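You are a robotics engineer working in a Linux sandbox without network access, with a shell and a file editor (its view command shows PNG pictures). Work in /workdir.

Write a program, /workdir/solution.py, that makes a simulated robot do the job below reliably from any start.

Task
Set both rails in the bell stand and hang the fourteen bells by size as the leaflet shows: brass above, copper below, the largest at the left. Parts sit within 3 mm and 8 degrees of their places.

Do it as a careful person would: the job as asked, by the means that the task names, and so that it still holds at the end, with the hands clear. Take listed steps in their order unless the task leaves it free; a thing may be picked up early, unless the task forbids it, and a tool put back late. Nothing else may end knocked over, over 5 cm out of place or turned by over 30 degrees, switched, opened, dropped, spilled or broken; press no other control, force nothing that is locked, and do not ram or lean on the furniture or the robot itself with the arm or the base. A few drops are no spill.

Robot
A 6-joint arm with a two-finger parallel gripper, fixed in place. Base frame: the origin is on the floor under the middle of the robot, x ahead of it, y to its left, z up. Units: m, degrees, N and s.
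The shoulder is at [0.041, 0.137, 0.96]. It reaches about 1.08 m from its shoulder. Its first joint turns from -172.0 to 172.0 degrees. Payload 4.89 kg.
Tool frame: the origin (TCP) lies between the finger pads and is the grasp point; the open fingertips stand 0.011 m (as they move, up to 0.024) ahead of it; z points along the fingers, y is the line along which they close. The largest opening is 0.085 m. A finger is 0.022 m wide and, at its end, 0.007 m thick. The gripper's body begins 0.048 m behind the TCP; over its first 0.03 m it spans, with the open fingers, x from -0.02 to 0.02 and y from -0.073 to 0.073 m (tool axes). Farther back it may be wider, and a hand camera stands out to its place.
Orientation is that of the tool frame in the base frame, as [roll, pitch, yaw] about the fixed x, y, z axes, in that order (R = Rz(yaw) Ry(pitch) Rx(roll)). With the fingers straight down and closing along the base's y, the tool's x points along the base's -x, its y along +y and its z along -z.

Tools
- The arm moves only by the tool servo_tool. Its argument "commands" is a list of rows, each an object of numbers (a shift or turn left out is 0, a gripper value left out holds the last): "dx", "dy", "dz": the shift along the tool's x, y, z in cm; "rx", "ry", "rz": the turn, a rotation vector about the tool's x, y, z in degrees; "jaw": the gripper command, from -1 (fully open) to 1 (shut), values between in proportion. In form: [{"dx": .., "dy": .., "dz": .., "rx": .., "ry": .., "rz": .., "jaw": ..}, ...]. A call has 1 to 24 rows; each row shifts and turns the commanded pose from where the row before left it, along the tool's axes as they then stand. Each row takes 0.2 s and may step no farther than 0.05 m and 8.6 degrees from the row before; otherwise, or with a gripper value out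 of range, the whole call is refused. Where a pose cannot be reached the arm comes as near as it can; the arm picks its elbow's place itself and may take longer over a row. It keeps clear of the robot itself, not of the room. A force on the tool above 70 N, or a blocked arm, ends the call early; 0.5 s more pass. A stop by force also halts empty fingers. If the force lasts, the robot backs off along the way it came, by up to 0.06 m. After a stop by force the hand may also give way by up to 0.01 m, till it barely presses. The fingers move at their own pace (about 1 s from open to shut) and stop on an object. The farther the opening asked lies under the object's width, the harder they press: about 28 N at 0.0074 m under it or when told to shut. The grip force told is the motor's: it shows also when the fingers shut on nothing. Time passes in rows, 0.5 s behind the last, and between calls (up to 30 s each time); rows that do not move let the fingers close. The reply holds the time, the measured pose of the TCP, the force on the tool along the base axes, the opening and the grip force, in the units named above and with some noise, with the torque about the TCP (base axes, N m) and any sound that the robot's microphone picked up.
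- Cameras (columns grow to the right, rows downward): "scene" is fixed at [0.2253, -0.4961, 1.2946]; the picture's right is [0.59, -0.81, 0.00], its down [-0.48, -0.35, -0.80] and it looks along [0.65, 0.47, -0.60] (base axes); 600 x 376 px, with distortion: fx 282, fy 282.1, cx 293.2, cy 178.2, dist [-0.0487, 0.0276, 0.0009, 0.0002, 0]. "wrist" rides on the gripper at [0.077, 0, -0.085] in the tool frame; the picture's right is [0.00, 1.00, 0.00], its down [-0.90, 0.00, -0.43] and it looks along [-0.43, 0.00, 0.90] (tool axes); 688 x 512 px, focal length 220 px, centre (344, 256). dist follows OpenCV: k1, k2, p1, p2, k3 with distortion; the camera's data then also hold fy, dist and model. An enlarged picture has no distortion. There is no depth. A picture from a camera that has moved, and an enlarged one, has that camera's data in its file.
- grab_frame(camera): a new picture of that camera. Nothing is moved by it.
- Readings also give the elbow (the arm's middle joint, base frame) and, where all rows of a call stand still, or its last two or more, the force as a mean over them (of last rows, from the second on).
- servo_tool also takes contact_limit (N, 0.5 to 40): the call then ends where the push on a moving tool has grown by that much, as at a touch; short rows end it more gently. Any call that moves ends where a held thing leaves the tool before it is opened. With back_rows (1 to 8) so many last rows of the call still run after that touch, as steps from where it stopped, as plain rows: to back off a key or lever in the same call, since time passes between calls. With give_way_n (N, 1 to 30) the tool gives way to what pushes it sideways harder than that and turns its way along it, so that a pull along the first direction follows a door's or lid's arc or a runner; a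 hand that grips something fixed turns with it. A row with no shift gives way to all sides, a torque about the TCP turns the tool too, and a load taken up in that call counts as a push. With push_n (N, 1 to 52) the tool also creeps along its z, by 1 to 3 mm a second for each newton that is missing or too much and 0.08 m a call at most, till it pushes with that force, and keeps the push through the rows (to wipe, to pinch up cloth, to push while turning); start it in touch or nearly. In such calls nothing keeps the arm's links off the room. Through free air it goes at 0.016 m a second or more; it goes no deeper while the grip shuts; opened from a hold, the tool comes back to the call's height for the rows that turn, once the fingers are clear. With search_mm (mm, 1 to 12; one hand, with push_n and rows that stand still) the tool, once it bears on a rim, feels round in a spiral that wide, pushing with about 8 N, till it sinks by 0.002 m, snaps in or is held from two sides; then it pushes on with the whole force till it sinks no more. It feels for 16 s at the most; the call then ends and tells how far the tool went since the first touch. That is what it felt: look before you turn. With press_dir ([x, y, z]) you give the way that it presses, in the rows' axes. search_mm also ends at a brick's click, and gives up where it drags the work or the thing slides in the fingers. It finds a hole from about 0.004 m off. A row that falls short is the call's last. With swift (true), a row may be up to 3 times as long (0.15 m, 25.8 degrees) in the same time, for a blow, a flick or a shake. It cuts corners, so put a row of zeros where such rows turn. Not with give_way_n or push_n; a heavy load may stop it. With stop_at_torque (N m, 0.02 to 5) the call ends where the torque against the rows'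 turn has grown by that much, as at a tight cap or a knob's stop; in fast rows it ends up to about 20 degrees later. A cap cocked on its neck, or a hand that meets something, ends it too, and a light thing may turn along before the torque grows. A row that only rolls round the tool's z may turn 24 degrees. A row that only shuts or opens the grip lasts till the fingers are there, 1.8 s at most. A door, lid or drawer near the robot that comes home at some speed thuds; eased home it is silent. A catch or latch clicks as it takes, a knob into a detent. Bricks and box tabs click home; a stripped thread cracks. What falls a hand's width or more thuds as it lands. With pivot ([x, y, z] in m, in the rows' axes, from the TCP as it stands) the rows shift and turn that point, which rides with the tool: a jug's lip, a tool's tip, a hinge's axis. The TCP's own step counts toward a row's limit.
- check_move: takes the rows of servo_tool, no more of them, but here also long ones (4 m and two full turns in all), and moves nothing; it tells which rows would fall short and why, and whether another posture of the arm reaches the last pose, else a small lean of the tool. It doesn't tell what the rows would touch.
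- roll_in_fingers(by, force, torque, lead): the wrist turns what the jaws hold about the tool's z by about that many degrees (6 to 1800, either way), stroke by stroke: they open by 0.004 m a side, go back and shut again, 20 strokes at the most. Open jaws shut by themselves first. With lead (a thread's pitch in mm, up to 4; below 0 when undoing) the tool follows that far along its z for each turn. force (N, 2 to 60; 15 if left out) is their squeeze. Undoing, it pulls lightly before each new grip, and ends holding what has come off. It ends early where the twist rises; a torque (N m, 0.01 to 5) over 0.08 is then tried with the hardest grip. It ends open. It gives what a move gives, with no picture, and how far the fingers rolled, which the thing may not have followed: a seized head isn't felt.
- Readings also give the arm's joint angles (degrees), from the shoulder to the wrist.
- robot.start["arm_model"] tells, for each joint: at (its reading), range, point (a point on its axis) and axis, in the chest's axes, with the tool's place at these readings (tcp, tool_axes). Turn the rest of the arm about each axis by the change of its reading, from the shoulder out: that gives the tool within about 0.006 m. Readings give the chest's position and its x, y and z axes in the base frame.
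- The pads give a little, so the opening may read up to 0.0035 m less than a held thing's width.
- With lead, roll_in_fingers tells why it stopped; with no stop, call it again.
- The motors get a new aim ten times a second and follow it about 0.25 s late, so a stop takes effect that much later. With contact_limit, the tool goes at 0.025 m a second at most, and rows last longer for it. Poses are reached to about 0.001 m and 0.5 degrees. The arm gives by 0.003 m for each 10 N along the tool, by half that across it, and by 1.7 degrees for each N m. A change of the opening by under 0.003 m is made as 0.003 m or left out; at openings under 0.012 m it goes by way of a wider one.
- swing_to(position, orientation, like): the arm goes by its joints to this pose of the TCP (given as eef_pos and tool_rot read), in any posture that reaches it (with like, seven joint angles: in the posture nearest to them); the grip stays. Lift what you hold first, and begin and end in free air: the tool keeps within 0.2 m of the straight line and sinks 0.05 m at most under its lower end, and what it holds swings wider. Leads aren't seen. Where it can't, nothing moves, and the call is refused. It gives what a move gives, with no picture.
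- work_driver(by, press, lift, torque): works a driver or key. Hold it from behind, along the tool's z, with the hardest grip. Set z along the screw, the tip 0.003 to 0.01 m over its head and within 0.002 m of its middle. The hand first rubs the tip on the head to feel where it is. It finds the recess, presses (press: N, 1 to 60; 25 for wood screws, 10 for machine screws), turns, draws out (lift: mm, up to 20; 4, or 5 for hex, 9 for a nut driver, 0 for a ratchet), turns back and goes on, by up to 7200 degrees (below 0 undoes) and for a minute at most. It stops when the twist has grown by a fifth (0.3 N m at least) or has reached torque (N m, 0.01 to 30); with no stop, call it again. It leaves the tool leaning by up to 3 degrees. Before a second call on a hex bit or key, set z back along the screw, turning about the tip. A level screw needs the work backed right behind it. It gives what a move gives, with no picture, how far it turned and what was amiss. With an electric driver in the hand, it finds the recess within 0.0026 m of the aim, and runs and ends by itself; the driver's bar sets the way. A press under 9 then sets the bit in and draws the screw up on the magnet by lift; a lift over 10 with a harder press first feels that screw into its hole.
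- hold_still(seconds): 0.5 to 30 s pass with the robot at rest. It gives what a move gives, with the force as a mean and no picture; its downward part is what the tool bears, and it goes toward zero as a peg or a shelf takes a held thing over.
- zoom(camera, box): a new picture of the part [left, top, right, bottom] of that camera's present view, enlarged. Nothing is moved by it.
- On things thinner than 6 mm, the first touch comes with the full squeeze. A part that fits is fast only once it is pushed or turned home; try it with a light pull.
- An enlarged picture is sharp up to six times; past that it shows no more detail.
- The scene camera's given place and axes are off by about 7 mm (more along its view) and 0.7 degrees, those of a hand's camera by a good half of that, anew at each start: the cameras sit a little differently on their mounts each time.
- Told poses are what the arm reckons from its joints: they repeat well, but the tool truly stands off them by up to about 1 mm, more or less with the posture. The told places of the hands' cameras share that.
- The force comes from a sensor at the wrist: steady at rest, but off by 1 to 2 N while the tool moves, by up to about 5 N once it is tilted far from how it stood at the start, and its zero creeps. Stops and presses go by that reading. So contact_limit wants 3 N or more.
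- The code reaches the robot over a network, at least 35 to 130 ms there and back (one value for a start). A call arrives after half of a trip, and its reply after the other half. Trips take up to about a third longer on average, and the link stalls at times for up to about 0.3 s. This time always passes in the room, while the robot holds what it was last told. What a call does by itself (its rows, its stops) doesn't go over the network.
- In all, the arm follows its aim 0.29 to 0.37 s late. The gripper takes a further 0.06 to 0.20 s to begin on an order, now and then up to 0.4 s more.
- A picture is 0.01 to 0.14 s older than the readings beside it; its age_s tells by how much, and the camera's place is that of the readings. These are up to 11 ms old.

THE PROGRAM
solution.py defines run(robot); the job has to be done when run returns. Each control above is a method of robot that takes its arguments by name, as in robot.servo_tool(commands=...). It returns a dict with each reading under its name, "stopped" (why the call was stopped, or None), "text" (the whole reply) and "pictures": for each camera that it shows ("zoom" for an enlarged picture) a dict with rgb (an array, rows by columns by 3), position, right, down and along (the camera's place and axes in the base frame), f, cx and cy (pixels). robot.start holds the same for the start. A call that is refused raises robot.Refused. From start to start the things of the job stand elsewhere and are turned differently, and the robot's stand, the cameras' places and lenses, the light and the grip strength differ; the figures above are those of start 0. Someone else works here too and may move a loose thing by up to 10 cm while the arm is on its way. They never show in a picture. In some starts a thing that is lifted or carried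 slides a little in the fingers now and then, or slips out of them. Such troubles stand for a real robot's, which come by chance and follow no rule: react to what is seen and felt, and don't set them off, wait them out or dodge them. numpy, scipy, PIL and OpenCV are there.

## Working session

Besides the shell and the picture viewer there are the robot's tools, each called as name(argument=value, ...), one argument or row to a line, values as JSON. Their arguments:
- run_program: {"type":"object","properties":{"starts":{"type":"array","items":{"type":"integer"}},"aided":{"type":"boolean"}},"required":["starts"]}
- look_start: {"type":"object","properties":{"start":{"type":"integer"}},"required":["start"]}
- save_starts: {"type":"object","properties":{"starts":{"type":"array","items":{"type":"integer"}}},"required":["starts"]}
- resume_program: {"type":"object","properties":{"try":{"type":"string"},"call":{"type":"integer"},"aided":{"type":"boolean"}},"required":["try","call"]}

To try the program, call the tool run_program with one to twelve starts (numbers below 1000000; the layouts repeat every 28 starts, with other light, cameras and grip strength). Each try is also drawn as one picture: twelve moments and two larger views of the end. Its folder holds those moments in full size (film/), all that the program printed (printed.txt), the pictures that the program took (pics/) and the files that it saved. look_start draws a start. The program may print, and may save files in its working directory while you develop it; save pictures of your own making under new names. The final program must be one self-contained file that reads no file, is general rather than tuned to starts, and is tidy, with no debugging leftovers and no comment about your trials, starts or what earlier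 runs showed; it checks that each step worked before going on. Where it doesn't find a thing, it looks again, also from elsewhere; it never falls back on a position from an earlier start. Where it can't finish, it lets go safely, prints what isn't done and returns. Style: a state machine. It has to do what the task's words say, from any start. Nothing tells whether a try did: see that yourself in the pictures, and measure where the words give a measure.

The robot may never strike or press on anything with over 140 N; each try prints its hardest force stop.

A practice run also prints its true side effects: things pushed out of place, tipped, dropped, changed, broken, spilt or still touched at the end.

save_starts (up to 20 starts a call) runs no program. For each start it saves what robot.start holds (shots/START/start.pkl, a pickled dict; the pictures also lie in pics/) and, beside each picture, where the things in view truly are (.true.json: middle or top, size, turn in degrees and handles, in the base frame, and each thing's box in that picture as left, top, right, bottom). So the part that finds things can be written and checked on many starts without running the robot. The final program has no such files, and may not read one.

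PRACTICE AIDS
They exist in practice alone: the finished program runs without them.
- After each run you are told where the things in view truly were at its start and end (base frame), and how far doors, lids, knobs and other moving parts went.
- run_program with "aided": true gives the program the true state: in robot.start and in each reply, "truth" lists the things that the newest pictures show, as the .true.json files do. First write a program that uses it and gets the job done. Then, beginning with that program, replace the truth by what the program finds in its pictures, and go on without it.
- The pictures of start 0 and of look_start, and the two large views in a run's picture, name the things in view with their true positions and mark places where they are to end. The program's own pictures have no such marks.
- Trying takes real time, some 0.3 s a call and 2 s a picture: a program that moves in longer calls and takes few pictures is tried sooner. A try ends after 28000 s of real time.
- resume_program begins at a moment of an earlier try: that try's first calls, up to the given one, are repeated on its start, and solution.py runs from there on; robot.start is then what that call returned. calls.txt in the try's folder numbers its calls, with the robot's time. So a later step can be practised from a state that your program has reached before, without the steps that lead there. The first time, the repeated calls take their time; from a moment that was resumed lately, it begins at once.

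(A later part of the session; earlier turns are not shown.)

```bash
cd /workdir && cat src/60_job.py
```

```text
# ------------------------------------------------------------------ knowing where things are

TABLE_HEIGHT = 0.74     # roughly; the pictures of the stand give it exactly


class Workplace:
    """Keeps the poses of the things on the table, looks for them, and moves the arm between them."""

    # Sets of views, each a heading and a lean of the tool.
    WIDE = ((-48, 22), (0, -3), (48, 22))
    PAIR = ((-35, 30), (35, 30))
    LOW = ((25, 52), (0, 66), (-25, 52))
    ALONG_STAND = {0.2: ((-50, 20), (10, 25)), 0: ((-20, -5), (20, 35)), -0.2: ((-10, 25), (50, 20))}

    def __init__(self, arm):
        self.arm = arm
        self.poses = {}
        self.last_seen = {}
        self.told_apart = set()     # the bells whose size has been made sure of

    def forget(self, part):
        if part in self.poses:
            self.last_seen[part] = apply(self.poses.pop(part), part.middle)

    def room(self, *without):
        return Room(self.arm.linkage, {part: pose for part, pose in self.poses.items() if part not in without})

    def on_table(self, x, y):
        """A point of the table top, given from the stand."""
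        return apply(self.poses[STAND], (x, y, 0))

    def in_stand(self, part):
        """Whether the part is, or was last seen, over the stand's board or close behind it."""
        place = self.poses[part][:3, 3] if part in self.poses else self.last_seen.get(part, np.zeros(3))
        x, y, _ = apply(inverse(self.poses[STAND]), place)
        return Stand.BOARD[0, 0] < x < Stand.BOARD[1, 0] + 30 * MM and abs(y) < Stand.BOARD[1, 1]

    def go(self, *goals, hand=None):
        """Travels through the goals, round everything known. False if there is no way or the arm was stopped."""
        room, way = self.room(), [self.arm.pose]
        for goal in goals:
            leg = room.route(way[-1], goal, hand or Hand(self.arm.opening))
            if leg is None:
                return False
            way += leg
        return self.arm.move(*way[1:])

    def shoot(self, target, radius, held=()):
        """A picture that knows what may hide what; held pairs a part with its pose in the hand."""
        shot = self.arm.shoot(target, radius)
        shot.set_screens({**self.poses, **{part: shot.tool @ in_hand for part, in_hand in held}})
        return shot

    def look(self, target, radius, distance, views, subject=None):
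        """Pictures of a target from the views, or from the nearest ones that the arm and a clear sight allow."""
        room, hand, shots = self.room(), Hand(self.arm.opening), []
        screens = self.room(subject).boxes
        changes = sorted(itertools.product((0, 15, -15, 30, -30), (0, 12, 24, 36, 48, -12), (1, 1.25, 1.5)),
                         key=lambda change: abs(change[0]) + abs(change[1]) + 70 * change[2])
        if (self.arm.pose[:3, 3] - target) @ turn(EZ, bearing(target))[:, 1] < 0:
            views = views[::-1]
        for heading, lean in views:
            for swing, tilt, stretch in changes:
                toward = heading + swing + bearing(target) / 2
                tool = self.arm.viewpoint(target, distance * stretch, toward, lean + tilt)
                eye = (tool @ self.arm.mount)[:3, 3]
                hidden = screens.hide(eye, (target + 15 * MM * unit(eye - target))[None], 2 * MM)[0]
                if not (hidden and subject) and room.gap(tool, hand) > 14 * MM and self.go(tool):
                    shots.append(self.shoot(target, radius))
                    break
        if not shots:
            raise Stuck("there is no place to look from")
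        return shots

    def find_stand(self):
        """Finds the stand from above the table, and calibrates the wrist camera on it."""
        arm = self.arm
        arm.move(shifted(arm.pose, max(TABLE_HEIGHT + 0.36 - arm.pose[2, 3], 0) * EZ), opening=FULL_OPENING)
        for x, y in ((0.55, 0), (0.62, 0.15), (0.62, -0.15), (0.45, 0)):
            arm.move(frame((x, y, TABLE_HEIGHT + 0.41), tool_axes(0, 22)))
            middle = np.array([x + 0.28, y, TABLE_HEIGHT])
            self.poses = {STAND: find_on_table(STAND, middle, (240, 240), [arm.shoot(middle, 1.0)]).pose}
            shots = []
            for side, views in self.ALONG_STAND.items():
                shots += self.look(self.on_table(0, side) + 0.09 * EZ, 0.17 if side else 0.21, 0.34, views)
            rough = find_on_table(STAND, self.on_table(0, 0), (60, 60), shots)
            pads = arm.shoot(apply(arm.pose, (0, 0, 0)), 0.045)
            stand, mount_error, offsets = calibrate(rough.pose, shots, pads, arm.linkage)
            if align(STAND, stand, shots, LEVEL).support > SURE:
                self.poses[STAND], arm.mount_error, arm.linkage.offsets = stand, mount_error, offsets
                return
        raise Stuck("the stand was not found")

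    def track_stand(self, held):
        """Measures the stand from where the hand is. If it has gone from its place, backs away and finds it anew."""
        stand = self.poses[STAND]
        shots = [self.shoot(stand[:3, 3], 1.0, held)]
        fit = align(STAND, stand, shots, leeway((3, 3, 1), (0.01, 0.01, 1)), (4, 3, 1.5))
        stayed = fit.support > CLOSE + 0.04
        if not stayed:
            for _ in range(3):
                self.arm.move(shifted(self.arm.pose, (-0.04, 0, 0.05)))
                shots.append(self.arm.shoot(stand[:3, 3], 1.0))
            rough = find_on_table(STAND, stand[:3, 3], (130, 130), shots[1:]).pose
            fit = best_fit(align(STAND, pose, shots[1:], leeway((5, 5, 0.3), (0.01, 0.01, 2)))
                           for pose in (stand, frame(rough[:3, 3], turn(EZ, bearing(rough[:3, 0])))))
        if fit.support < SURE:
            raise Stuck("the stand is not to be seen")
        for part in [part for part in self.poses if self.in_stand(part)]:
            self.poses[part] = fit.pose @ inverse(stand) @ self.poses[part]
        return stayed

    def find_fixture(self, part, middle, half, radius, distance, views):
        """Finds a tray or the leaflet, and returns the pictures. Where it isn't seen, it looks farther round."""
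        for more in (1, 1.4):
            shots = self.look(middle + 0.03 * EZ, more * radius, more * distance, views)
            fit = find_on_table(part, middle, more * np.array(half), shots)
            if fit.support > LIKELY:
                self.poses[part] = fit.pose
                break
        return shots

    def survey(self):
        """Looks over the table behind the stand, beside it and in front of it."""
        self.find_fixture(LEAFLET, self.on_table(0.14, 0), (120, 540), 1.0, 0.5, ((-5, 40), (35, 40)))
        for tray, x, y in ((BELL_TRAYS[1], -0.11, -0.36), (BELL_TRAYS[0], -0.11, 0.36), (RAIL_TRAY, -0.19, 0)):
            middle = self.on_table(x, y)
            shots = self.find_fixture(tray, middle, (60, 60), 0.2, 0.33, self.WIDE)
            if tray is RAIL_TRAY:
                self.note_rails(middle, shots, thorough=False)
            else:
                self.note_standing_bells(blobs(shots, middle, 220), shots)

    def credit(self, part, fit):
        """A fit's support, less what speaks against it: that the part would float, be sunk in, or be mostly hidden."""
        gap = self.room(part).boxes.gap(apply(fit.pose, part.skin)).min() / MM
        return fit.support - 0.03 * (max(-gap - 2.5, 0) + np.clip(gap - 3, 0, 1)) - 0.5 * max(0.5 - fit.seen, 0)

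    def note_rails(self, middle, shots, thorough):
        """Looks for the missing rails: lying square and low, and if thorough also askew, rolled over or high up."""
        sweeps = [(range(-15, 16), [0], [0], 40)]
        if thorough:
            sweeps = [(range(-15, 16), [0], range(0, 180, 30), 55),
                      (range(-12, 13), [0], range(0, 180, 45), 230),
                      (np.arange(-12, 13, 1.5), np.arange(-24, 25, 1.5), (0, 90), 230),
                      (np.arange(-40, 41, 1.3), (-3, -1.5, 0, 1.5, 3), (0, 90), 55)]
        for sweep in sweeps:
            for shot in shots:
                shot.set_screens(self.poses)
            missing = [rail for rail in RAILS if rail not in self.poses]
            known = [self.poses[rail] for rail in RAILS if rail in self.poses]
            fits = find_rails(frame(middle, self.poses[STAND][:3, :3]), shots, known, *sweep) if missing else []
            self.poses.update(zip(missing, [fit.pose for fit in fits if self.credit(missing[0], fit) > CLOSE]))

    def taken(self, spot, poses):
        """Whether one of the bells at these poses is at the spot."""
        return any(np.linalg.norm((apply(pose, bell.middle) - spot) * (1, 1, 0.5)) < 0.45 * bell.size + 4 * MM
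                   for bell, pose in poses if isinstance(bell, Bell))

    def note_standing_bells(self, spots, shots):
        """Gives the missing bells the spots where they stand upright, each size once."""
        missing = [bell for bell in BELLS if bell not in self.poses]
        room, finds, favourites = self.room(), [], []
        for spot in spots[:45] if missing else ():
            others = [*self.poses.items(), *favourites]
            fits = {} if self.taken(spot, others) else bells_at(spot, missing, shots, fallen=False)
            for bell, fit in fits.items():
                fit.support -= room.doubt(bell, fit.pose)
            best = max(fits, key=lambda bell: fits[bell].support, default=None)
            if best and fits[best].support > SURE and not self.taken(apply(fits[best].pose, best.middle), others):
                finds.append(fits)
                favourites.append((best, fits[best].pose))
                if sum(bell.metal == best.metal for bell, _ in favourites) == sum(
                        bell.metal == best.metal for bell in missing):
                    break
        table = np.array([[fits[bell].support if bell in fits else 0 for bell in missing] for fits in finds])
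        for row, column in zip(*linear_sum_assignment(-table)) if finds else ():
            if table[row, column] > max(SURE, table[row].max() - 0.06):
                bell = missing[column]
                turned = [finds[row][bell].pose @ frame(axes=turn(EZ, yaw)) for yaw in (0, 20, -20)]
                self.poses[bell] = best_fit(align(bell, pose, shots, UPRIGHT, (3, 2, 1.5)) for pose in turned).pose

    def note_fallen_bell(self, bell, spots, shots):
        """Tries the spots for a bell in any attitude, and takes a close look at the likely ones."""
        for first in range(0, min(len(spots), 75), 15):
            finds = []
            for spot in spots[first:first + 15]:
                if not self.taken(spot, self.poses.items()):
                    finds += [replace(fit, support=self.credit(bell, fit))
                              for fit in bells_at(spot, [bell], shots, fallen=True).values()
                              if not self.taken(apply(fit.pose, bell.middle), self.poses.items())]
                    if finds and finds[-1].support > SURE + 0.08:
                        break
            fit = polish(bell, best_fit(finds).pose, shots, FREE) if finds else None
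            if fit and self.credit(bell, fit) > SURE - 0.03:
                self.identify(bell, fit.pose)
            if bell in self.poses:
                return

    def identify(self, bell, pose):
        """Looks closely at what seems to be this bell, and notes it as the bell that it fits best."""
        try:
            shots = self.look(apply(pose, 0.7 * bell.middle), 0.065, 0.21, self.WIDE, subject=bell)
        except Stuck:
            return
        again = bells_at(apply(pose, bell.middle), [bell], shots, fallen=True).values()
        pose = best_fit([align(bell, pose, shots, FREE), *again]).pose
        rivals = [other for other in bell.likenesses(2) if other not in self.poses or other not in self.told_apart]
        for _ in range(2):
            fits = {other: polish(other, pose, shots, FREE) for other in (bell, *rivals)}
            pose = max(fits.values(), key=lambda fit: fit.support).pose
        room = self.room(*fits)
        best = max(fits, key=lambda other: fits[other].support - 0.03 * (other in self.poses)
                   - min(room.doubt(other, fits[other].pose), 0.08))
        others = [(other, pose) for other, pose in self.poses.items() if other is not best]
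        if self.credit(best, fits[best]) > PLAIN and not self.taken(apply(fits[best].pose, best.middle), others):
            self.rename(bell, best, fits[best].pose)

    def rename(self, bell, other, pose):
        """What was taken for the bell is the other one; so the bell may be where the other was thought to be."""
        if other in self.poses:
            self.poses[bell] = self.poses[other]
        self.forget(bell)
        self.told_apart.discard(bell)
        self.poses[other] = pose
        self.told_apart.add(other)

    def refresh(self, middle, shots):
        """Forgets the things round the middle that are no longer where they were, and follows shifted trays."""
        near = {part: pose for part, pose in self.poses.items()
                if np.linalg.norm((pose[:3, 3] - middle) * (1, 1, 2)) < 0.19 and pose[2, 3] < middle[2] + 0.08}
        for part, pose in near.items():
            stayed = align(part, pose, shots, leeway(1, 0.3 if part not in BELLS else 4), (3, 1.5))
            if isinstance(part, Tray):
                fit = find_on_table(part, pose[:3, 3], (60, 60), shots)
                if fit.support > max(stayed.support + 0.05, LIKELY):
                    self.poses[part] = fit.pose
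            elif part in (*RAILS, *BELLS) and stayed.support < (SURE - 0.04 if part in BELLS else CLOSE):
                self.forget(part)
        for shot in shots:
            shot.set_screens(self.poses)

    def search(self, part):
        """Looks for a part round where it was last seen, then all over the table."""
        places = [self.on_table(x, y) for x, y in ((-0.13, 0), (-0.1, 0.36), (-0.1, -0.36), (-0.14, 0.18),
                                                   (-0.14, -0.18), (0.05, 0), (-0.05, 0.52), (-0.05, -0.52))]
        home = places[1 + METALS.index(part.metal) if isinstance(part, Bell) else 0] - 0.03 * EX
        start = np.r_[self.last_seen.get(part, home)[:2], home[2]]
        first = start if isinstance(part, Bell) else np.r_[min(start[0], places[0][0] + 0.07), start[1:]]
        for middle in [first] + sorted(places, key=lambda place: np.linalg.norm(place - start)):
            with suppress(Stuck):
                self.search_round(middle, part, start)
            if part in self.poses:
                return True
        return False

    def search_round(self, middle, part, likeliest):
        if isinstance(part, Rail):
            shots = self.look(middle + 0.06 * EZ, 0.25, 0.38, self.WIDE)
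            self.refresh(middle, shots)
            self.note_rails(middle, shots, thorough=True)
            return
        shots = self.look(middle + 0.03 * EZ, 0.2, 0.33, self.WIDE + (self.LOW if self.in_stand(part) else ()))
        self.refresh(middle, shots)
< truncated lines 267-369 >
        self.place = self.part = None
        self.goal = None        # the place, unless the part has to wait on a tray
        self.grasp = self.width = self.in_hand = None
        self.lay = None         # the pose from which the part was taken

    @property
    def poses(self):
        return self.world.poses

    def planner(self):
        return Planner(self.arm.linkage, self.poses, self.part, self.goal)

    def loaded_hand(self):
        return Hand(self.arm.opening, self.part, self.in_hand)

    def run(self):
        state = State.SURVEY
        while state is not State.DONE:
            try:
                state = getattr(self, state.name.lower())()
            except (Stuck, self.arm.robot.Refused) as trouble:
                print(f"{state.name}: {trouble}")
                state = self.recover(state)
        self.finish()

    def recover(self, state):
        """The state that follows on one that could not be carried out."""
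        if state in (State.SURVEY, State.LOWER, State.REVIEW):
            return State.DONE
        self.tries[self.place] += 1
        if not self.arm.holding:
            return State.CHOOSE
        self.failed_grasps.append(self.lay @ self.grasp.pose)
        return State.LOWER if state is State.SET_DOWN else State.SET_DOWN

    def survey(self):
        self.world.find_stand()
        self.world.survey()
        return State.CHOOSE

    def choose(self):
        """Rails go before bells; but a bell that has fallen into the stand goes before all that would shut it in."""
        waiting = [place for place in self.places if place not in self.filled and self.tries[place] < self.TRIES]
        strays = [place for place in waiting if isinstance(place, Hook) and self.world.in_stand(place.bell)]
        ready = [place for place in waiting if isinstance(place, Seat) or place.seat in self.filled]
        if not ready:
            return State.REVIEW
        urgent = [*SEATS.values(), *(hook for hook in strays if hook.bell in self.poses)]
        self.place = min(strays + ready, key=lambda place: 0 if place in urgent else self.tries[place] // 5)
        self.goal = self.place if self.place in ready else None
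        if isinstance(self.place, Seat):
            seated = [seat.occupant(self.poses) for seat in SEATS.values() if seat in self.filled]
            self.part = min((rail for rail in RAILS if rail not in seated), key=self.rail_order)
        else:
            self.part = self.place.bell
        self.tries.update((self.place, self.part))
        return State.PICK if self.part in self.poses else State.SEARCH

    def rail_order(self, rail):
        """The rail in work goes first, then one that lies low: the other may have to be taken by its hooks."""
        if rail is self.part or rail not in self.poses:
            return self.tries[rail] // 5, 0
        return self.tries[rail] // 5, apply(self.poses[rail], Rail.HOOK[2])[2] - 0.02 * self.poses[rail][0, 3]

    def search(self):
        part, world = self.part, self.world
        last_seen = world.last_seen.get(part, np.inf)
        if self.goal and np.linalg.norm(last_seen - apply(self.goal.pose(self.poses), part.middle)) < 30 * MM:
            if self.measure_in_place(self.goal, part):
                self.filled.add(self.goal)
                return State.CHOOSE
        if part not in self.poses and not world.search(part):
            self.tries[self.place] += self.TRIES // 2
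            raise Stuck(f"{part.name} was not found")
        return State.PICK

    def holding(self):
        """Whether the fingers still hold the part as wide as they took it."""
        return self.arm.holding and self.arm.opening > 0.6 * self.width

    def lost(self):
        """The part has left the fingers."""
        self.world.last_seen[self.part] = apply(self.arm.pose @ self.in_hand, self.part.middle)
        self.open_and_back_off()
        return State.CHOOSE

    def open_and_back_off(self):
        self.arm.grip(max(self.width + LET_GO, 14 * MM))
        self.arm.move(self.arm.pose @ frame(-40 * MM * EZ), stride=10 * MM)

    def pick(self):
        arm, part, planner = self.arm, self.part, self.planner()
        for grasp in itertools.islice(planner.grasps(self.failed_grasps), 30):
            hand, tool = Hand(grasp.opening), self.poses[part] @ grasp.pose
            before = tool @ frame(-(45 if isinstance(part, Bell) else 35) * MM * EZ)
            if planner.room.free([tool, before], hand, 1 * MM) and self.reach(before, grasp.opening):
                break
        else:
            if isinstance(part, Bell) and self.goal and self.shut_in():
                return State.CLEAR
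            self.world.forget(part)
            raise Stuck(f"there is no way to grasp {part.name}")
        if not self.world.confirm(part):
            return State.CHOOSE
        pose = self.poses[part]
        tool = pose @ grasp.pose
        self.world.forget(part)
        arm.move(tool @ frame(-28 * MM * EZ), tool, stride=5 * MM, touch=6, rest=0)
        if within(arm.pose, tool, 2.5, 3):
            arm.grip(0)
        self.grasp, self.width, self.lay = grasp, arm.opening, pose
        self.in_hand = inverse(arm.pose) @ pose
        if not arm.holding or abs(self.width - grasp.width) > (1.8 * MM if grasp.final else 0.5 * grasp.width):
            self.failed_grasps.append(tool)
            arm.grip(grasp.opening)
            arm.move(before, stride=15 * MM)
            return State.CHOOSE
        return self.lift(before)

    def reach(self, goal, opening):
        """Travels to a pose with the fingers set to an opening."""
        way = self.world.room().route(self.arm.pose, goal, Hand(min(opening, self.arm.opening)))
        if way is None:
            return False
        if opening < self.arm.opening - 2 * MM:
            self.arm.grip(opening)
        if not self.arm.move(*way):
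            raise Stuck("the arm met something on its way")
        if opening > self.arm.opening + 2 * MM:
            self.arm.grip(opening)
        return True

    def lift(self, before):
        """Takes the grasped part out of where it was: off a hook, straight up, or back the way the hand came."""
        arm, room, hand = self.arm, self.world.room(), self.loaded_hand()
        tool, pose = arm.pose, self.lay
        hooks = [hook.way_in(self.poses) for hook in HOOKS.values() if hook.seat.occupant(self.poses)]
        on_hook = next((way for way in hooks if within(way[-1], pose, 20, 180)), None)
        if on_hook:
            way = [shifted(tool, step[:3, 3] - pose[:3, 3]) for step in on_hook[-2::-1]]
            free = arm.move(*way, stride=4 * MM, touch=4, rest=0)
        else:
            rise, wanted_gap = (35 * MM, 8 * MM) if isinstance(self.part, Bell) else (42 * MM, 0)
            ends = [shifted(tool, rise * EZ), shifted(before, 12 * MM * EZ)]
            end = max(ends, key=lambda end: min(room.gap(end, hand), wanted_gap))
            free = arm.move(shifted(tool, 6 * MM * EZ), end, stride=5 * MM, touch=8, rest=0)
        if not free and self.holding():
            self.failed_grasps.append(tool)
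        return State.CARRY if free and arm.holding else self.lost()

    def carry(self):
        """Brings the part before its place, low and from the front, not over the stand."""
        way = self.way_to_place() if self.grasp.final and self.holding() else None
        arrived = False
        if way and not within(self.arm.pose, way[0], 100, 180):
            before = apply(inverse(self.poses[STAND]), (way[0] @ self.in_hand)[:3, 3])
            front = shifted(way[0], self.poses[STAND][:3, :3] @ (self.place.front(before) - before))
            if self.world.room().gap(front, self.loaded_hand()) > 12 * MM:
                arrived = self.world.go(front, way[0], hand=self.loaded_hand())
        if way and not arrived and self.holding():
            arrived = self.world.go(way[0], hand=self.loaded_hand())
        if not self.arm.holding:
            return self.lost()
        if not arrived or not self.holding():
            return State.SET_DOWN
        if not self.world.track_stand([(self.part, self.in_hand)]):
            way = self.way_to_place()
            if not (way and self.world.go(way[0], hand=self.loaded_hand())):
                return State.SET_DOWN
        return State.SEAT if isinstance(self.part, Rail) else State.HANG

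    def way_to_place(self):
        return self.planner().way_to_place(self.in_hand, self.grasp.width, 0)

    def measured_way(self):
        """The way to the place for the part as it now sits in the fingers; None if there is none."""
        in_hand = self.world.in_hand(self.part, self.in_hand)
        if in_hand is None:
            return None
        self.in_hand = in_hand
        return self.way_to_place()

    def seat(self):
        """Lowers the rail into the posts until they bear it. Once let go, it settles in their slots."""
        way = self.measured_way()
        if way is None or not self.arm.move(way[0], stride=10 * MM, rest=3):
            return State.SET_DOWN
        self.arm.move(shifted(way[1], -1 * MM * EZ), stride=2.5 * MM, touch=5)
        return State.RELEASE

    def hang(self):
        """Threads the ring on the hook and lowers it into the bend; where it meets something it backs out."""
        arm = self.arm
        for _ in range(3):
            way = self.measured_way()
            if way is None:
                break
            if arm.move(*way[:-1], stride=4 * MM, touch=3.5, rest=0) and self.holding():
                again = self.measured_way() or way
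                arm.move(again[-2], again[-1], stride=2 * MM, touch=3.5)
                if within(arm.pose, again[-1], 4, 4):
                    return State.RELEASE
            if not self.holding():
                return self.lost()
            passed = [pose for pose in way[:-1] if (arm.pose - pose)[0, 3] > -1 * MM]
            if not arm.move(*passed[::-1], way[0], stride=4 * MM, touch=7, rest=0):
                return self.lost()
        return State.SET_DOWN

    def release(self):
        self.open_and_back_off()
        return State.CHECK

    def set_down(self):
        """Brings the part over a free spot of a tray, and corrects for any slip on the way."""
        arm = self.arm
        for _ in range(2):
            if not arm.holding:
                return self.lost()
            in_hand = self.world.in_hand(self.part, self.in_hand)
            self.in_hand = self.in_hand if in_hand is None else in_hand
            planner = self.planner()
            for lay in (self.lay, arm.pose @ self.in_hand):
                _, tool = planner.rest(self.in_hand, arm.opening + LET_GO, lay[:3, :3])
                if tool is not None and (self.world.go(shifted(tool, 20 * MM * EZ), hand=self.loaded_hand())
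                                         or not arm.holding):
                    break
            else:
                raise Stuck(f"there is no free spot to set {self.part.name} down")
        return State.LOWER if arm.holding else self.lost()

    def lower(self):
        height = apply(self.arm.pose, self.loaded_hand().points)[:, 2].min() - self.poses[STAND][2, 3]
        self.arm.move(shifted(self.arm.pose, -(height + 12 * MM) * EZ), stride=2.5 * MM, touch=4)
        pose = self.arm.pose @ self.in_hand
        self.world.last_seen[self.part] = apply(pose, self.part.middle)
        self.open_and_back_off()
        if isinstance(self.part, Bell):
            self.world.identify(self.part, pose)
        return State.CHOOSE

    def lower_row(self):
        """The bells that hang on the lower rail, and last that rail; nothing if it is not set."""
        seat = SEATS["copper"]
        hung = [bell for bell, hook in HOOKS.items() if hook.seat is seat and hook in self.filled]
        return [*hung, seat.occupant(self.poses)] if seat in self.filled else []

    def shut_in(self):
        """Whether the part lies in the stand, and could be grasped but for the lower row."""
        row = self.lower_row()
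        cleared = {part: pose for part, pose in self.poses.items() if part not in row}
        grasps = Planner(self.arm.linkage, cleared, self.part, None).grasps(self.failed_grasps)
        return bool(row) and self.world.in_stand(self.part) and any(grasps)

    def clear(self):
        """Sets aside the nearest bell of the lower rail, or that rail once it is bare."""
        (*hung, rail), stray = self.lower_row(), self.poses[self.part]
        self.tries[self.place] -= 1
        self.part = min(hung, key=lambda bell: apart(self.poses[bell], stray)[0], default=rail)
        self.place, self.goal = HOOKS.get(self.part, SEATS["copper"]), None
        self.tries[self.place] += 1
        self.filled.remove(self.place)
        return State.PICK

    def check(self):
        if self.measure_in_place(self.place, self.part):
            self.filled.add(self.place)
        return State.CHOOSE

    def measure_in_place(self, place, part, **limits):
        """Takes a close look at a place. True if the part sits there; its pose is kept if it is seen at all."""
        world = self.world
        self.poses[part] = place.pose(self.poses)
        if isinstance(part, Rail):
            shots = world.look(self.poses[part][:3, 3], 0.17, 0.26, ((-40, 25), (0, 15), (40, 25)))
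            pose = world.measure_rail(part, shots)
        else:
            shots = world.look(apply(self.poses[part], 0.4 * part.middle), 0.075, 0.19, world.PAIR, part)
            pose = world.measure_bell(part, shots)
        return pose is not None and place.holds(pose, self.poses, **limits)

    def review(self):
        """Looks over all hung bells once more, and takes up again any that has been disturbed."""
        limits, disturbed = {"mm": 2.6, "degrees": 6.5}, False
        for group in (BELLS[0:4], BELLS[4:7], BELLS[11:14], BELLS[7:11]):
            hung = [bell for bell in group if HOOKS[bell] in self.filled]
            if hung:
                middle = np.mean([apply(self.poses[bell], 0.5 * bell.middle) for bell in hung], axis=0)
                shots = self.world.look(middle, 0.1, 0.22, self.world.PAIR)
            for bell in hung:
                hook, pose = HOOKS[bell], self.world.measure_bell(bell, shots)
                fine = pose is not None and hook.holds(pose, self.poses, **limits)
                if not fine and not self.measure_in_place(hook, bell, **limits):
                    self.filled.discard(hook)
                    disturbed = True
        return State.CHOOSE if disturbed else State.DONE

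    def finish(self):
        """Takes the hand clear, and tells what is left undone."""
        if STAND in self.poses:
            self.world.go(frame(self.world.on_table(-0.26, 0) + 0.33 * EZ, tool_axes(0, 35)))
        undone = [place.name for place in self.places if place not in self.filled]
        print("Not done: " + ", ".join(undone) if undone else "Both rails are set and all fourteen bells hang.")


def run(robot):
    Job(robot).run()
```

```bash
cd /workdir && sed -n 265,372p src/60_job.py
```

```text
        shots = self.look(middle + 0.03 * EZ, 0.2, 0.33, self.WIDE + (self.LOW if self.in_stand(part) else ()))
        self.refresh(middle, shots)
        spots = blobs(shots, middle, 200)
        ranks = [rank + np.linalg.norm(spot - likeliest) / (4 * MM) for rank, spot in enumerate(spots)]
        spots = [spots[index] for index in np.argsort(ranks)]
        self.note_standing_bells(spots, shots)
        if part not in self.poses:
            self.note_fallen_bell(part, spots, shots)

    def confirm(self, part):
        """Takes a last look at a part that is about to be grasped. False if it is gone, or may be another one."""
        pose, is_bell = self.poses[part], isinstance(part, Bell)
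        self.forget(part)
        shots = [self.shoot(apply(pose, 0.6 * part.middle), 0.045 if is_bell else 0.14)]
        freedom = leeway((1.5, 1.5, 0.5), (1, 1, 6)) if is_bell else leeway(1, (0.7, 2, 0.7))
        fit = align(part, pose, shots, freedom, FINE)
        if fit.support < SURE:
            return False
        if is_bell and part not in self.told_apart:
            rival = max(align(other, pose @ frame((other.drop - part.drop) * EZ), shots, freedom, FINE).support
                        for other in part.likenesses(1))
            if fit.support < max(rival + 0.04, PLAIN):
                self.identify(part, fit.pose)
                return False
            self.told_apart.add(part)
        self.poses[part] = fit.pose
        return True

    def measure_rail(self, rail, shots):
        """The pose of a rail in its seat, measured against the stand in the same pictures; None if it is gone."""
        fit = polish(rail, self.poses[rail], shots, FREE)
        stand = align(STAND, self.poses[STAND], shots, leeway(2, 0.3), (3, 1.5))
        if fit.support < SURE:
            self.forget(rail)
            return None
        self.poses[rail] = self.poses[STAND] @ inverse(stand.pose) @ fit.pose
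        return self.poses[rail]

    def measure_bell(self, bell, shots):
        """The pose of a bell on its hook, measured against the rail in the same pictures; None if it is gone."""
        rail, bend = HOOKS[bell].seat.occupant(self.poses), Rail.HOOKS[bell.rank, 1]
        seen = align(rail, self.poses[rail], shots, leeway(1.5, (0.1, 0.5, 0.1)), (3, 2, 1.2)).pose
        freedom = leeway(6, (3, 3, 20))
        fit = polish(bell, self.poses[bell], shots, freedom)
        if fit.support < CLOSE + 0.08:
            poses = [self.poses[bell] @ frame(axes=turn(EZ, yaw)) for yaw in range(-60, 61, 15)]
            guesses = best_guesses(bell, poses, shots, grid((-16, 20), (-4, 4), (-2, 8), 2), 2)
            fit = best_fit([fit] + [polish(bell, guess, shots, freedom) for _, guess in guesses[:2]])
        for other in bell.likenesses(1):
            rival = align(other, fit.pose, shots, freedom, FINE)
            if rival.support > max(fit.support + 0.07, PLAIN):
                self.rename(bell, other, rival.pose)
                return None
        if fit.support < CLOSE:
            self.forget(bell)
            return None
        self.poses[bell] = fit.pose
        return shifted(fit.pose, apply(self.poses[rail], bend) - apply(seen, bend))

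    def in_hand(self, part, expected):
        """The pose of the held part in the tool frame; None if the picture doesn't show it."""
        target = apply(self.arm.pose @ expected, 0.6 * part.middle)
        shot = self.shoot(target, 0.05 if isinstance(part, Bell) else 0.2)
        pose = shot.tool @ expected
        freedom = leeway((1, 1, 4), 5)
        fit = align(part, pose, [shot], freedom, FINE)
        if fit.support < SURE + 0.1:
            turns = [Rotation.from_rotvec(spin / MM, degrees=True).as_matrix()
                     for spin in (around((8, 24, 8), 8) if isinstance(part, Bell) else around((3, 12, 3), 1.5))]
            poses = [frame(pose[:3, 3], shot.tool[:3, :3] @ axes @ expected[:3, :3]) for axes in turns]
            guesses = best_guesses(part, poses, [shot], grid((-3, 3), (-3, 3), (-9, 3), 1.5), 1.2, 120)
            fit = best_fit([fit] + [align(part, guess, [shot], leeway((2, 2, 5), 10), (2.5, 1.5, 1), prior=pose)
                                    for _, guess in guesses[:5]])
        return inverse(shot.tool) @ fit.pose if fit.support > CLOSE else None


# ------------------------------------------------------------------ the job

class State(Enum):
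    SURVEY = auto()     # find the stand, the trays, the rails and the bells
    CHOOSE = auto()     # take the next place that is not filled yet
    SEARCH = auto()     # look for a part that is not where it was
    PICK = auto()       # grasp the part and lift it
    CARRY = auto()      # bring it before its place
    SEAT = auto()       # lower a rail into its posts
    HANG = auto()       # thread a bell on its hook
    RELEASE = auto()    # let the part go in its place
    SET_DOWN = auto()   # bring the part over a tray, to take it anew from there
    LOWER = auto()      # lower it until it rests, and open the fingers
    CLEAR = auto()      # take down what bars the way to a bell that has fallen into the stand
    CHECK = auto()      # measure the part in its place
    REVIEW = auto()     # look over the whole stand
    DONE = auto()


class Job:
    """The state machine. Each state is a method that returns the next state."""

    TRIES = 14      # for each place

    def __init__(self, robot):
        self.arm = Arm(robot)
        self.world = Workplace(self.arm)
        self.places = [*SEATS.values(), *HOOKS.values()]
        self.filled, self.tries, self.failed_grasps = set(), Counter(), []
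        self.place = self.part = None
        self.goal = None        # the place, unless the part has to wait on a tray
        self.grasp = self.width = self.in_hand = None
```

```bash
cd /workdir && cat src/30_vision.py src/35_finding.py
```

```text
# ------------------------------------------------------------------ pictures

DIRECTIONS = 12
CHANCE = 0.25       # the support that an outline finds anywhere


def sample(image, pixels):
    return cv2.remap(image, np.float32(pixels), None, cv2.INTER_LINEAR)


def colour_step(slope):
    """Size of a step in log colour; a change of hue counts more than one of light."""
    r, g, b = np.moveaxis(slope, -1, 0)
    return np.sqrt(((r + g + b) / 3) ** 2 + (r - g) ** 2 + ((r + g) / 2 - b) ** 2)


def edge_strength(gx, gy, nx, ny):
    """0 to 1: how plainly the slopes tell of an edge with that normal."""
    strength = np.maximum(colour_step(gx * nx + gy * ny) - colour_step(gx * ny - gy * nx), 0)
    return strength / (strength + 0.03)


class Shot:
    """A picture of the wrist camera, with the poses of camera and tool and the distance of its subject."""

    def __init__(self, picture, camera, tool, opening, distance):
        rgb = np.float32(picture["rgb"])
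        self.f = float(picture["f"])
        self.centre = np.array([picture["cx"], picture["cy"]]) - 0.5
        self.size = np.array(rgb.shape[1::-1])
        self.camera, self.tool, self.distance = camera, tool, distance
        self.pads = Pads(opening)
        self.log = np.log(cv2.GaussianBlur(rgb, (0, 0), 0.8) + 16)
        self.slopes = [cv2.Sobel(self.log, cv2.CV_32F, *order, scale=0.125) for order in ((1, 0), (0, 1))]
        self.spread = {}
        self.set_screens({})

    @property
    def eye(self):
        return self.camera[:3, 3]

    def set_screens(self, poses):
        """Tells which parts, besides the hand, may stand in the way."""
        self.screens, self.screens_for = {self.pads: self.tool, **poses}, {}

    def project(self, points):
        """Pixels and depths of points of the base frame."""
        local = (points - self.eye) @ self.camera[:3, :3]
        depth = np.maximum(local[..., 2], 1e-4)
        return self.centre + self.f * local[..., :2] / depth[..., None], depth

    def shows(self, points, part=None):
        """Which points are in the picture and not hidden by anything but the part itself."""
        if part not in self.screens_for:
            others = [(pose, other.solids) for other, pose in self.screens.items() if other is not part]
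            self.screens_for[part] = Boxes(*others) if others else None
        pixels, _ = self.project(points)
        seen = ((pixels > 2) & (pixels < self.size - 3)).all(1)
        if self.screens_for[part]:
            seen[seen] = ~self.screens_for[part].hide(self.eye, points[seen], 0.8 * MM)
        return seen

    def outline(self, part, pose):
        """The points of a part's outline that are in view, and the outline's normals there."""
        points, directions = part.outline(apply(inverse(pose), self.eye))
        points, directions = apply(pose, points), directions @ pose[:3, :3].T
        seen = self.shows(points, part)
        return points[seen], unit(np.cross(directions[seen], points[seen] - self.eye))

    def spread_edges(self, radius):
        """For each of a few directions, a map of the edges within so many pixels."""
        if radius not in self.spread:
            discs = [cv2.getStructuringElement(cv2.MORPH_ELLIPSE, (2 * r + 1,) * 2) for r in (radius // 2, radius)]
            maps = []
            for angle in np.float32(np.arange(DIRECTIONS) * np.pi / DIRECTIONS):
                edges = np.uint8(127 * edge_strength(*self.slopes, np.cos(angle), np.sin(angle)) ** 2)
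                maps.append(np.pad(sum(cv2.dilate(edges, disc) for disc in discs)[1:-1, 1:-1], 1))
            self.spread[radius] = np.array(maps)
        return self.spread[radius]

    def stands_out(self, points):
        """0 to 1: how much the colour at each point differs from that all around it."""
        shrink = min(self.distance / self.f / (2.5 * MM), 1)
        small = cv2.resize(self.log, None, fx=shrink, fy=shrink, interpolation=cv2.INTER_AREA)
        ground = cv2.medianBlur(np.uint8(45 * small), 37) / np.float32(45)
        contrast = np.minimum(colour_step(small - ground) / 0.5, 1)
        pixels = (self.project(points)[0] + 0.5) * shrink - 0.5
        return ndimage.map_coordinates(cv2.GaussianBlur(contrast, (0, 0), 1), pixels.T[::-1], order=1)


def scan(part, pose, shots, offsets, tolerance, most):
    """A rough score for a part at the pose, shifted by each of the offsets."""
    total, count = np.zeros(len(offsets)), 0
    for shot in shots:
        points, normals = shot.outline(part, pose)
        some = slice(None, None, len(points) // most + 1)
        axes = shot.camera[:3, :3]
        direction = np.int32(np.round(bearing((normals[some] @ axes).T) * DIRECTIONS / 180)) % DIRECTIONS
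        x, y, z = np.float32((points[some] - shot.eye) @ axes).T[:, None] + np.float32(offsets @ axes).T[..., None]
        scale = shot.f / np.maximum(z, 0.01)
        column, row = (np.int32(np.clip(side * scale + np.float32(centre + 0.5), 0, int(size) - 1))
                       for side, centre, size in zip((x, y), shot.centre, shot.size))
        radius = int(np.clip(round(tolerance * MM * shot.f / shot.distance), 1, 24))
        total += shot.spread_edges(radius)[direction, row, column].sum(1)
        count += len(direction)
    return total / 255 / max(count, most * len(shots) / 2)


def best_guesses(part, poses, shots, offsets, tolerance, most=60):
    """Each of the poses at its best offset, with its score; the best comes first."""
    guesses = []
    for pose in poses:
        scores = scan(part, pose, shots, offsets, tolerance, most)
        guesses.append((scores.max(), shifted(pose, offsets[scores.argmax()])))
    return sorted(guesses, key=lambda guess: -guess[0])


class EdgeSearch:
    """The edges that a picture holds on short lines across a part's outline."""

    def __init__(self, part, pose, shot, reach):
        self.points, self.normals = shot.outline(part, pose)
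        self.count = len(self.points)
        if not self.count:
            return
        pixels, depth = shot.project(self.points)
        flat = (self.normals @ shot.camera[:3, :3])[:, :2]
        self.pixel = depth / shot.f * np.linalg.norm(flat, axis=1)        # metres to a pixel
        flat = unit(flat)[:, None]
        span = int(np.clip(reach / np.median(self.pixel), 3, 60))
        steps = np.arange(-span - 1, span + 2)
        slopes = [sample(slope, pixels[:, None] + steps[:, None] * flat) for slope in shot.slopes]
        strength = edge_strength(*slopes, np.float32(flat[..., :1]), np.float32(flat[..., 1:]))
        before, here, after = strength[:, :-2], strength[:, 1:-1], strength[:, 2:]
        peaks = np.where((here > before) & (here >= after), here, 0)
        exact = steps[1:-1] + 0.5 * np.clip((after - before) / np.maximum(2 * here - before - after, 1e-6), -1, 1)
        best = np.argsort(-peaks, axis=1)[:, :6]
        self.strength = np.take_along_axis(peaks, best, 1)
        self.offsets = np.take_along_axis(exact, best, 1) * self.pixel[:, None]

    def levers(self, origin):
        """How each outline point moves across the outline as its part is nudged."""
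        return np.c_[self.normals, np.cross(self.points - origin, self.normals)]

    def pull(self, moved, blur):
        """Offset of the likeliest edge for each point, and how well it fits (0 to 1)."""
        blur = np.maximum(blur, 0.8 * self.pixel)[:, None]
        fit = self.strength * np.exp(-0.5 * np.minimum(((self.offsets - moved[:, None]) / blur) ** 2, 50))
        best = (fit * self.strength ** np.clip(blur / self.pixel[:, None] - 1, 0, 2)).argmax(1)[:, None]
        return np.take_along_axis(self.offsets, best, 1)[:, 0], np.take_along_axis(fit, best, 1)[:, 0]


def settle(searches, levers, off_prior, freedom, reach):
    """The step of the unknowns that lays the outlines on the edges."""
    step = np.zeros(len(freedom))
    for blur in reach * np.array([0.6, 0.45, 0.3, 0.2]):
        matrix, vector = np.diag(freedom ** -2.0), -off_prior / freedom ** 2
        for search, lever in zip(searches, levers):
            offsets, fit = search.pull(lever @ step, blur)
            weights = fit ** 2 / (4 * (blur ** 2 + search.pixel ** 2))
            matrix = matrix + lever.T @ (lever * weights[:, None])
            vector = vector + lever.T @ (weights * offsets)
        step = np.linalg.solve(matrix, vector)
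    return step


@dataclass
class Fit:
    """A part's pose, and how well the pictures bear it out."""

    pose: np.ndarray
    support: float      # 0 to 1
    count: int          # of the outline's points that are in view
    seen: float         # their share of the whole outline

    @property
    def worth(self):
        """What counts between rival poses: one that is mostly hidden explains little."""
        return (self.support - CHANCE) * (self.count if self.support > CHANCE else 1)


def align(part, pose, shots, freedom, reaches=(5, 3, 1.5), prior=None, slack=0.25):
    """Fits a part's pose to the edges of the pictures.

    The camera's place is a little off in each picture, so each may shift by itself (slack, mm).
    """
    prior = pose if prior is None else prior
    slips = np.zeros((len(shots), 3))
    freedom = np.r_[freedom, np.full(slips.size, slack * MM)]

    def searches_within(reach):
        searches = [EdgeSearch(part, shifted(pose, slip), shot, reach) for shot, slip in zip(shots, slips)]
        return {index: search for index, search in enumerate(searches) if search.count}

    for reach in np.array(reaches) * MM:
        searches = searches_within(reach)
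        levers = [np.c_[search.levers(pose[:3, 3]), np.kron(np.eye(len(shots))[index], search.normals)]
                  for index, search in searches.items()]
        step = settle(searches.values(), levers, np.r_[difference(pose, prior), slips.ravel()], freedom, reach)
        pose, slips = nudged(pose, step[:6]), slips + step[6:].reshape(-1, 3)
    fits = [search.pull(np.zeros(search.count), 0.5 * MM)[1] for search in searches_within(1.5 * MM).values()]
    count, whole = sum(map(len, fits)), sum(len(part.outline(apply(inverse(pose), shot.eye))[0]) for shot in shots)
    return Fit(pose, sum(fit.sum() for fit in fits) / max(count, 30 * len(shots)), count, count / max(whole, 1))


def best_fit(fits):
    return max(fits, key=lambda fit: fit.worth)


def calibrate(stand, shots, pad_shot, linkage):
    """Fits the stand's pose together with the way the camera sits on its mount and the offsets of the arm's hinges.

    The shots are corrected in place. Returns these three things.
    """
    prior, correction, offsets = stand, np.eye(4), np.zeros(4)
    freedom = np.r_[leeway(20, (0.02, 0.02, 5)), leeway(4, 0.6), np.radians([0.1, 0.1, 0.2, 0.2])]
    for reach in np.array([12, 9, 6, 6, 4, 4, 3, 3, 2, 1.5]) * MM:
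        sights = [(1, shot, EdgeSearch(STAND, stand, shot, reach)) for shot in shots]
        if reach < 7 * MM:
            sights.append((0, pad_shot, EdgeSearch(pad_shot.pads, pad_shot.tool, pad_shot, reach / 2)))
        searches, levers = [], []
        for on_stand, shot, search in sights:
            if search.count:
                on_camera = (search.levers(shot.eye).reshape(-1, 2, 3) @ shot.camera[:3, :3]).reshape(-1, 6)
                on_hinges = np.array([search.levers(point)[:, 3:] @ axis for point, axis in linkage.hinges(shot.tool)])
                levers.append(np.c_[on_stand * search.levers(stand[:3, 3]), -on_camera, -on_stand * on_hinges.T])
                searches.append(search)
        off_prior = np.r_[difference(stand, prior), difference(correction, np.eye(4)), offsets]
        step = settle(searches, levers, off_prior, freedom, reach)
        stand, change, offsets = nudged(stand, step[:6]), nudged(np.eye(4), step[6:12]), offsets + step[12:]
        correction, pad_shot.camera = correction @ change, pad_shot.camera @ change
        for shot in shots:
            shot.camera = swung(linkage.hinges(shot.tool), step[12:]) @ shot.camera @ change
    return stand, correction, offsets


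# ------------------------------------------------------------------ finding things

# The supports from which a fit is believed:
LIKELY = 0.34       # for a tray or the leaflet, which are partly hidden
SURE = 0.44         # for a part in a wide picture
CLOSE = 0.48        # for a part in a close picture, where it is expected
PLAIN = 0.55        # for a part that might have been anywhere
LEVEL = leeway((8, 8, 1), (0.2, 0.2, 5))
UPRIGHT = leeway(8, (1, 1, 30))
FREE = leeway(8, 25)
FINE = (4, 2.5, 1.5, 1)     # reaches for aligning a part in a close picture, mm


def polish(part, pose, shots, freedom):
    """Aligns a part, and tries the nearby poses that look much the same."""
    best = align(part, pose, shots, freedom)
    for _ in range(3):
        other = best_fit(align(part, best.pose @ change, shots, freedom, (3, 2, 1.5), prior=pose)
                         for change in part.look_alikes)
        best, gain = best_fit([best, other]), other.worth - best.worth
        if gain < 0.012 * best.count:
            break
    return best


def find_on_table(part, middle, half, shots):
    """The best fit of a part that stands roughly square to the robot, within half (mm) of the middle."""
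    cells = around((*((np.array(half) - 1) // 60 * 60), 0), 120)
    poses = [frame(middle + cell, turn(EZ, yaw)) for cell in cells for yaw in range(-20, 21, 2)]
    fits = []
    for _, rough in best_guesses(part, poses, shots, around((60, 60, 0), 6), 7, 150)[:3]:
        poses = [rough @ frame(axes=turn(EZ, yaw)) for yaw in np.arange(-3, 3.1, 0.75)]
        _, pose = best_guesses(part, poses, shots, around((14, 14, 0), 2), 3, 150)[0]
        fits.append(align(part, pose, shots, LEVEL))
    return best_fit(fits)


def find_bars(bar, middle, shots, attitudes, height):
    """Poses at which a bar might cross the upright plane through the middle pose's x axis, the likeliest first."""
    scores, poses = [], []
    for x in np.arange(-150, 151, 30) * MM:
        base = middle @ frame((x, 0, 0.65 * height * MM))
        points = apply(middle, grid((-15, 12), (0, 0), (7, height), 3) + x * EX)
        table = np.array([scan(bar, base @ frame(axes=axes), shots, points - base[:3, 3], 3, 60) for axes in attitudes])
        scores += list(table.max(0))
        poses += [frame(point, base[:3, :3] @ attitudes[best]) for point, best in zip(points, table.argmax(0))]
    poses = np.array(poses)[np.argsort(scores)[::-1]]
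    while len(poses):
        yield poses[0]
        poses = poses[np.linalg.norm((poses - poses[0])[:, :3, 3], axis=1) > 10 * MM]


def find_rails(middle, shots, known, yaws, slopes, rolls, height):
    """Fits for rails that lie across the middle pose's x axis, other than the known ones; the best comes first."""
    rail, guesses, fits = Rail(), [], []

    def is_new(pose):
        return not any(same_bar(pose, other) for other in known + [fit.pose for fit in fits])

    def shows_hooks(pose):
        tips = Rail.HOOKS[:, 2]
        return np.mean([shot.shows(apply(pose, tips)) & ~rail.shape.hide(apply(inverse(pose), shot.eye), tips, 0)
                        for shot in shots]) > 0.3

    attitudes = [turn(EZ, yaw) @ turn(EX, slope) @ turn(EY, roll) for yaw in yaws for slope in slopes for roll in rolls]
    for bar in itertools.islice(filter(is_new, find_bars(rail.bare, middle, shots, attitudes, height)), 36):
        poses = filter(shows_hooks, (bar @ frame(axes=turn(EY, roll)) for roll in range(0, 360, 15)))
        guesses += best_guesses(rail, poses, shots, around((6, 120, 6), 3) @ bar[:3, :3].T, 2.5, 100)[:1]
    tried = [polish(rail, pose, shots, FREE) for _, pose in sorted(guesses, key=lambda guess: -guess[0])[:12]]
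    for fit in sorted(tried, key=lambda fit: -fit.worth):
        if fit.support > CLOSE and shows_hooks(fit.pose) and is_new(fit.pose):
            fits.append(fit)
    return fits


def same_bar(pose, other):
    x, _, z = apply(inverse(other), pose[:3, 3])
    return np.hypot(x, z) < 13 * MM and abs(pose[:3, 1] @ other[:3, 1]) > 0.995


def blobs(shots, middle, half):
    """Places on the table round the middle where something stands out in all pictures, the plainest first."""
    step = 4
    points = middle + grid((-half, half), (-half, half), (8, 56), step)
    votes, voters = np.zeros(len(points)), np.zeros(len(points))
    for shot in shots:
        seen = np.concatenate([shot.shows(some) for some in np.array_split(points, 100)])
        votes += seen * np.log(shot.stands_out(points) + 0.02)
        voters += seen
    side = 2 * half // step + 1
    solid = np.where(voters > 1, np.exp(2 * votes / np.maximum(voters, 1)), 0).reshape(side, side, -1)
    solid = ndimage.gaussian_filter(solid, 7 / step, mode="constant").ravel()
    points, places = points[np.argsort(-solid)[:(solid > 0.12).sum()]], []
    while len(points):
        places.append(points[0])
        points = points[np.hypot(*(points - points[0]).T[:2]) > 18 * MM]
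    return places


def attitudes(bell, fallen):
    """Ways in which a bell may stand, or lie when it has fallen."""
    if not fallen:
        return [turn(EZ, yaw) for yaw in range(0, 180, 45 if bell.metal == "brass" else 20)]
    return [turn(EZ, heading) @ turn(EY, tilt) @ turn(EZ, roll)
            for tilt, step in ((0, 200), (25, 60), (50, 30), (77, 24), (102, 18), (130, 30))
            for heading in range(0, 360, step) for roll in range(0, 180, 45)]


def bells_at(spot, bells, shots, fallen):
    """Fits for those of the bells that might be at the spot."""
    guesses, fits = [], {}
    for bell in bells:
        poses = [frame(spot - axes @ bell.middle, axes) for axes in attitudes(bell, fallen)]
        best = best_guesses(bell, poses, shots, around(12, 3), 2.5)[:6 if fallen else 1]
        guesses += [(score, pose, bell) for score, pose in best]
    least = max(0.42, 0.8 * max(score for score, _, _ in guesses))
    for score, pose, bell in guesses:
        if score > least:
            fit = align(bell, pose, shots, FREE if fallen else UPRIGHT, (5, 4, 3, 1.5))
            fits[bell] = best_fit([fit, fits.get(bell, fit)])
    return fits
```

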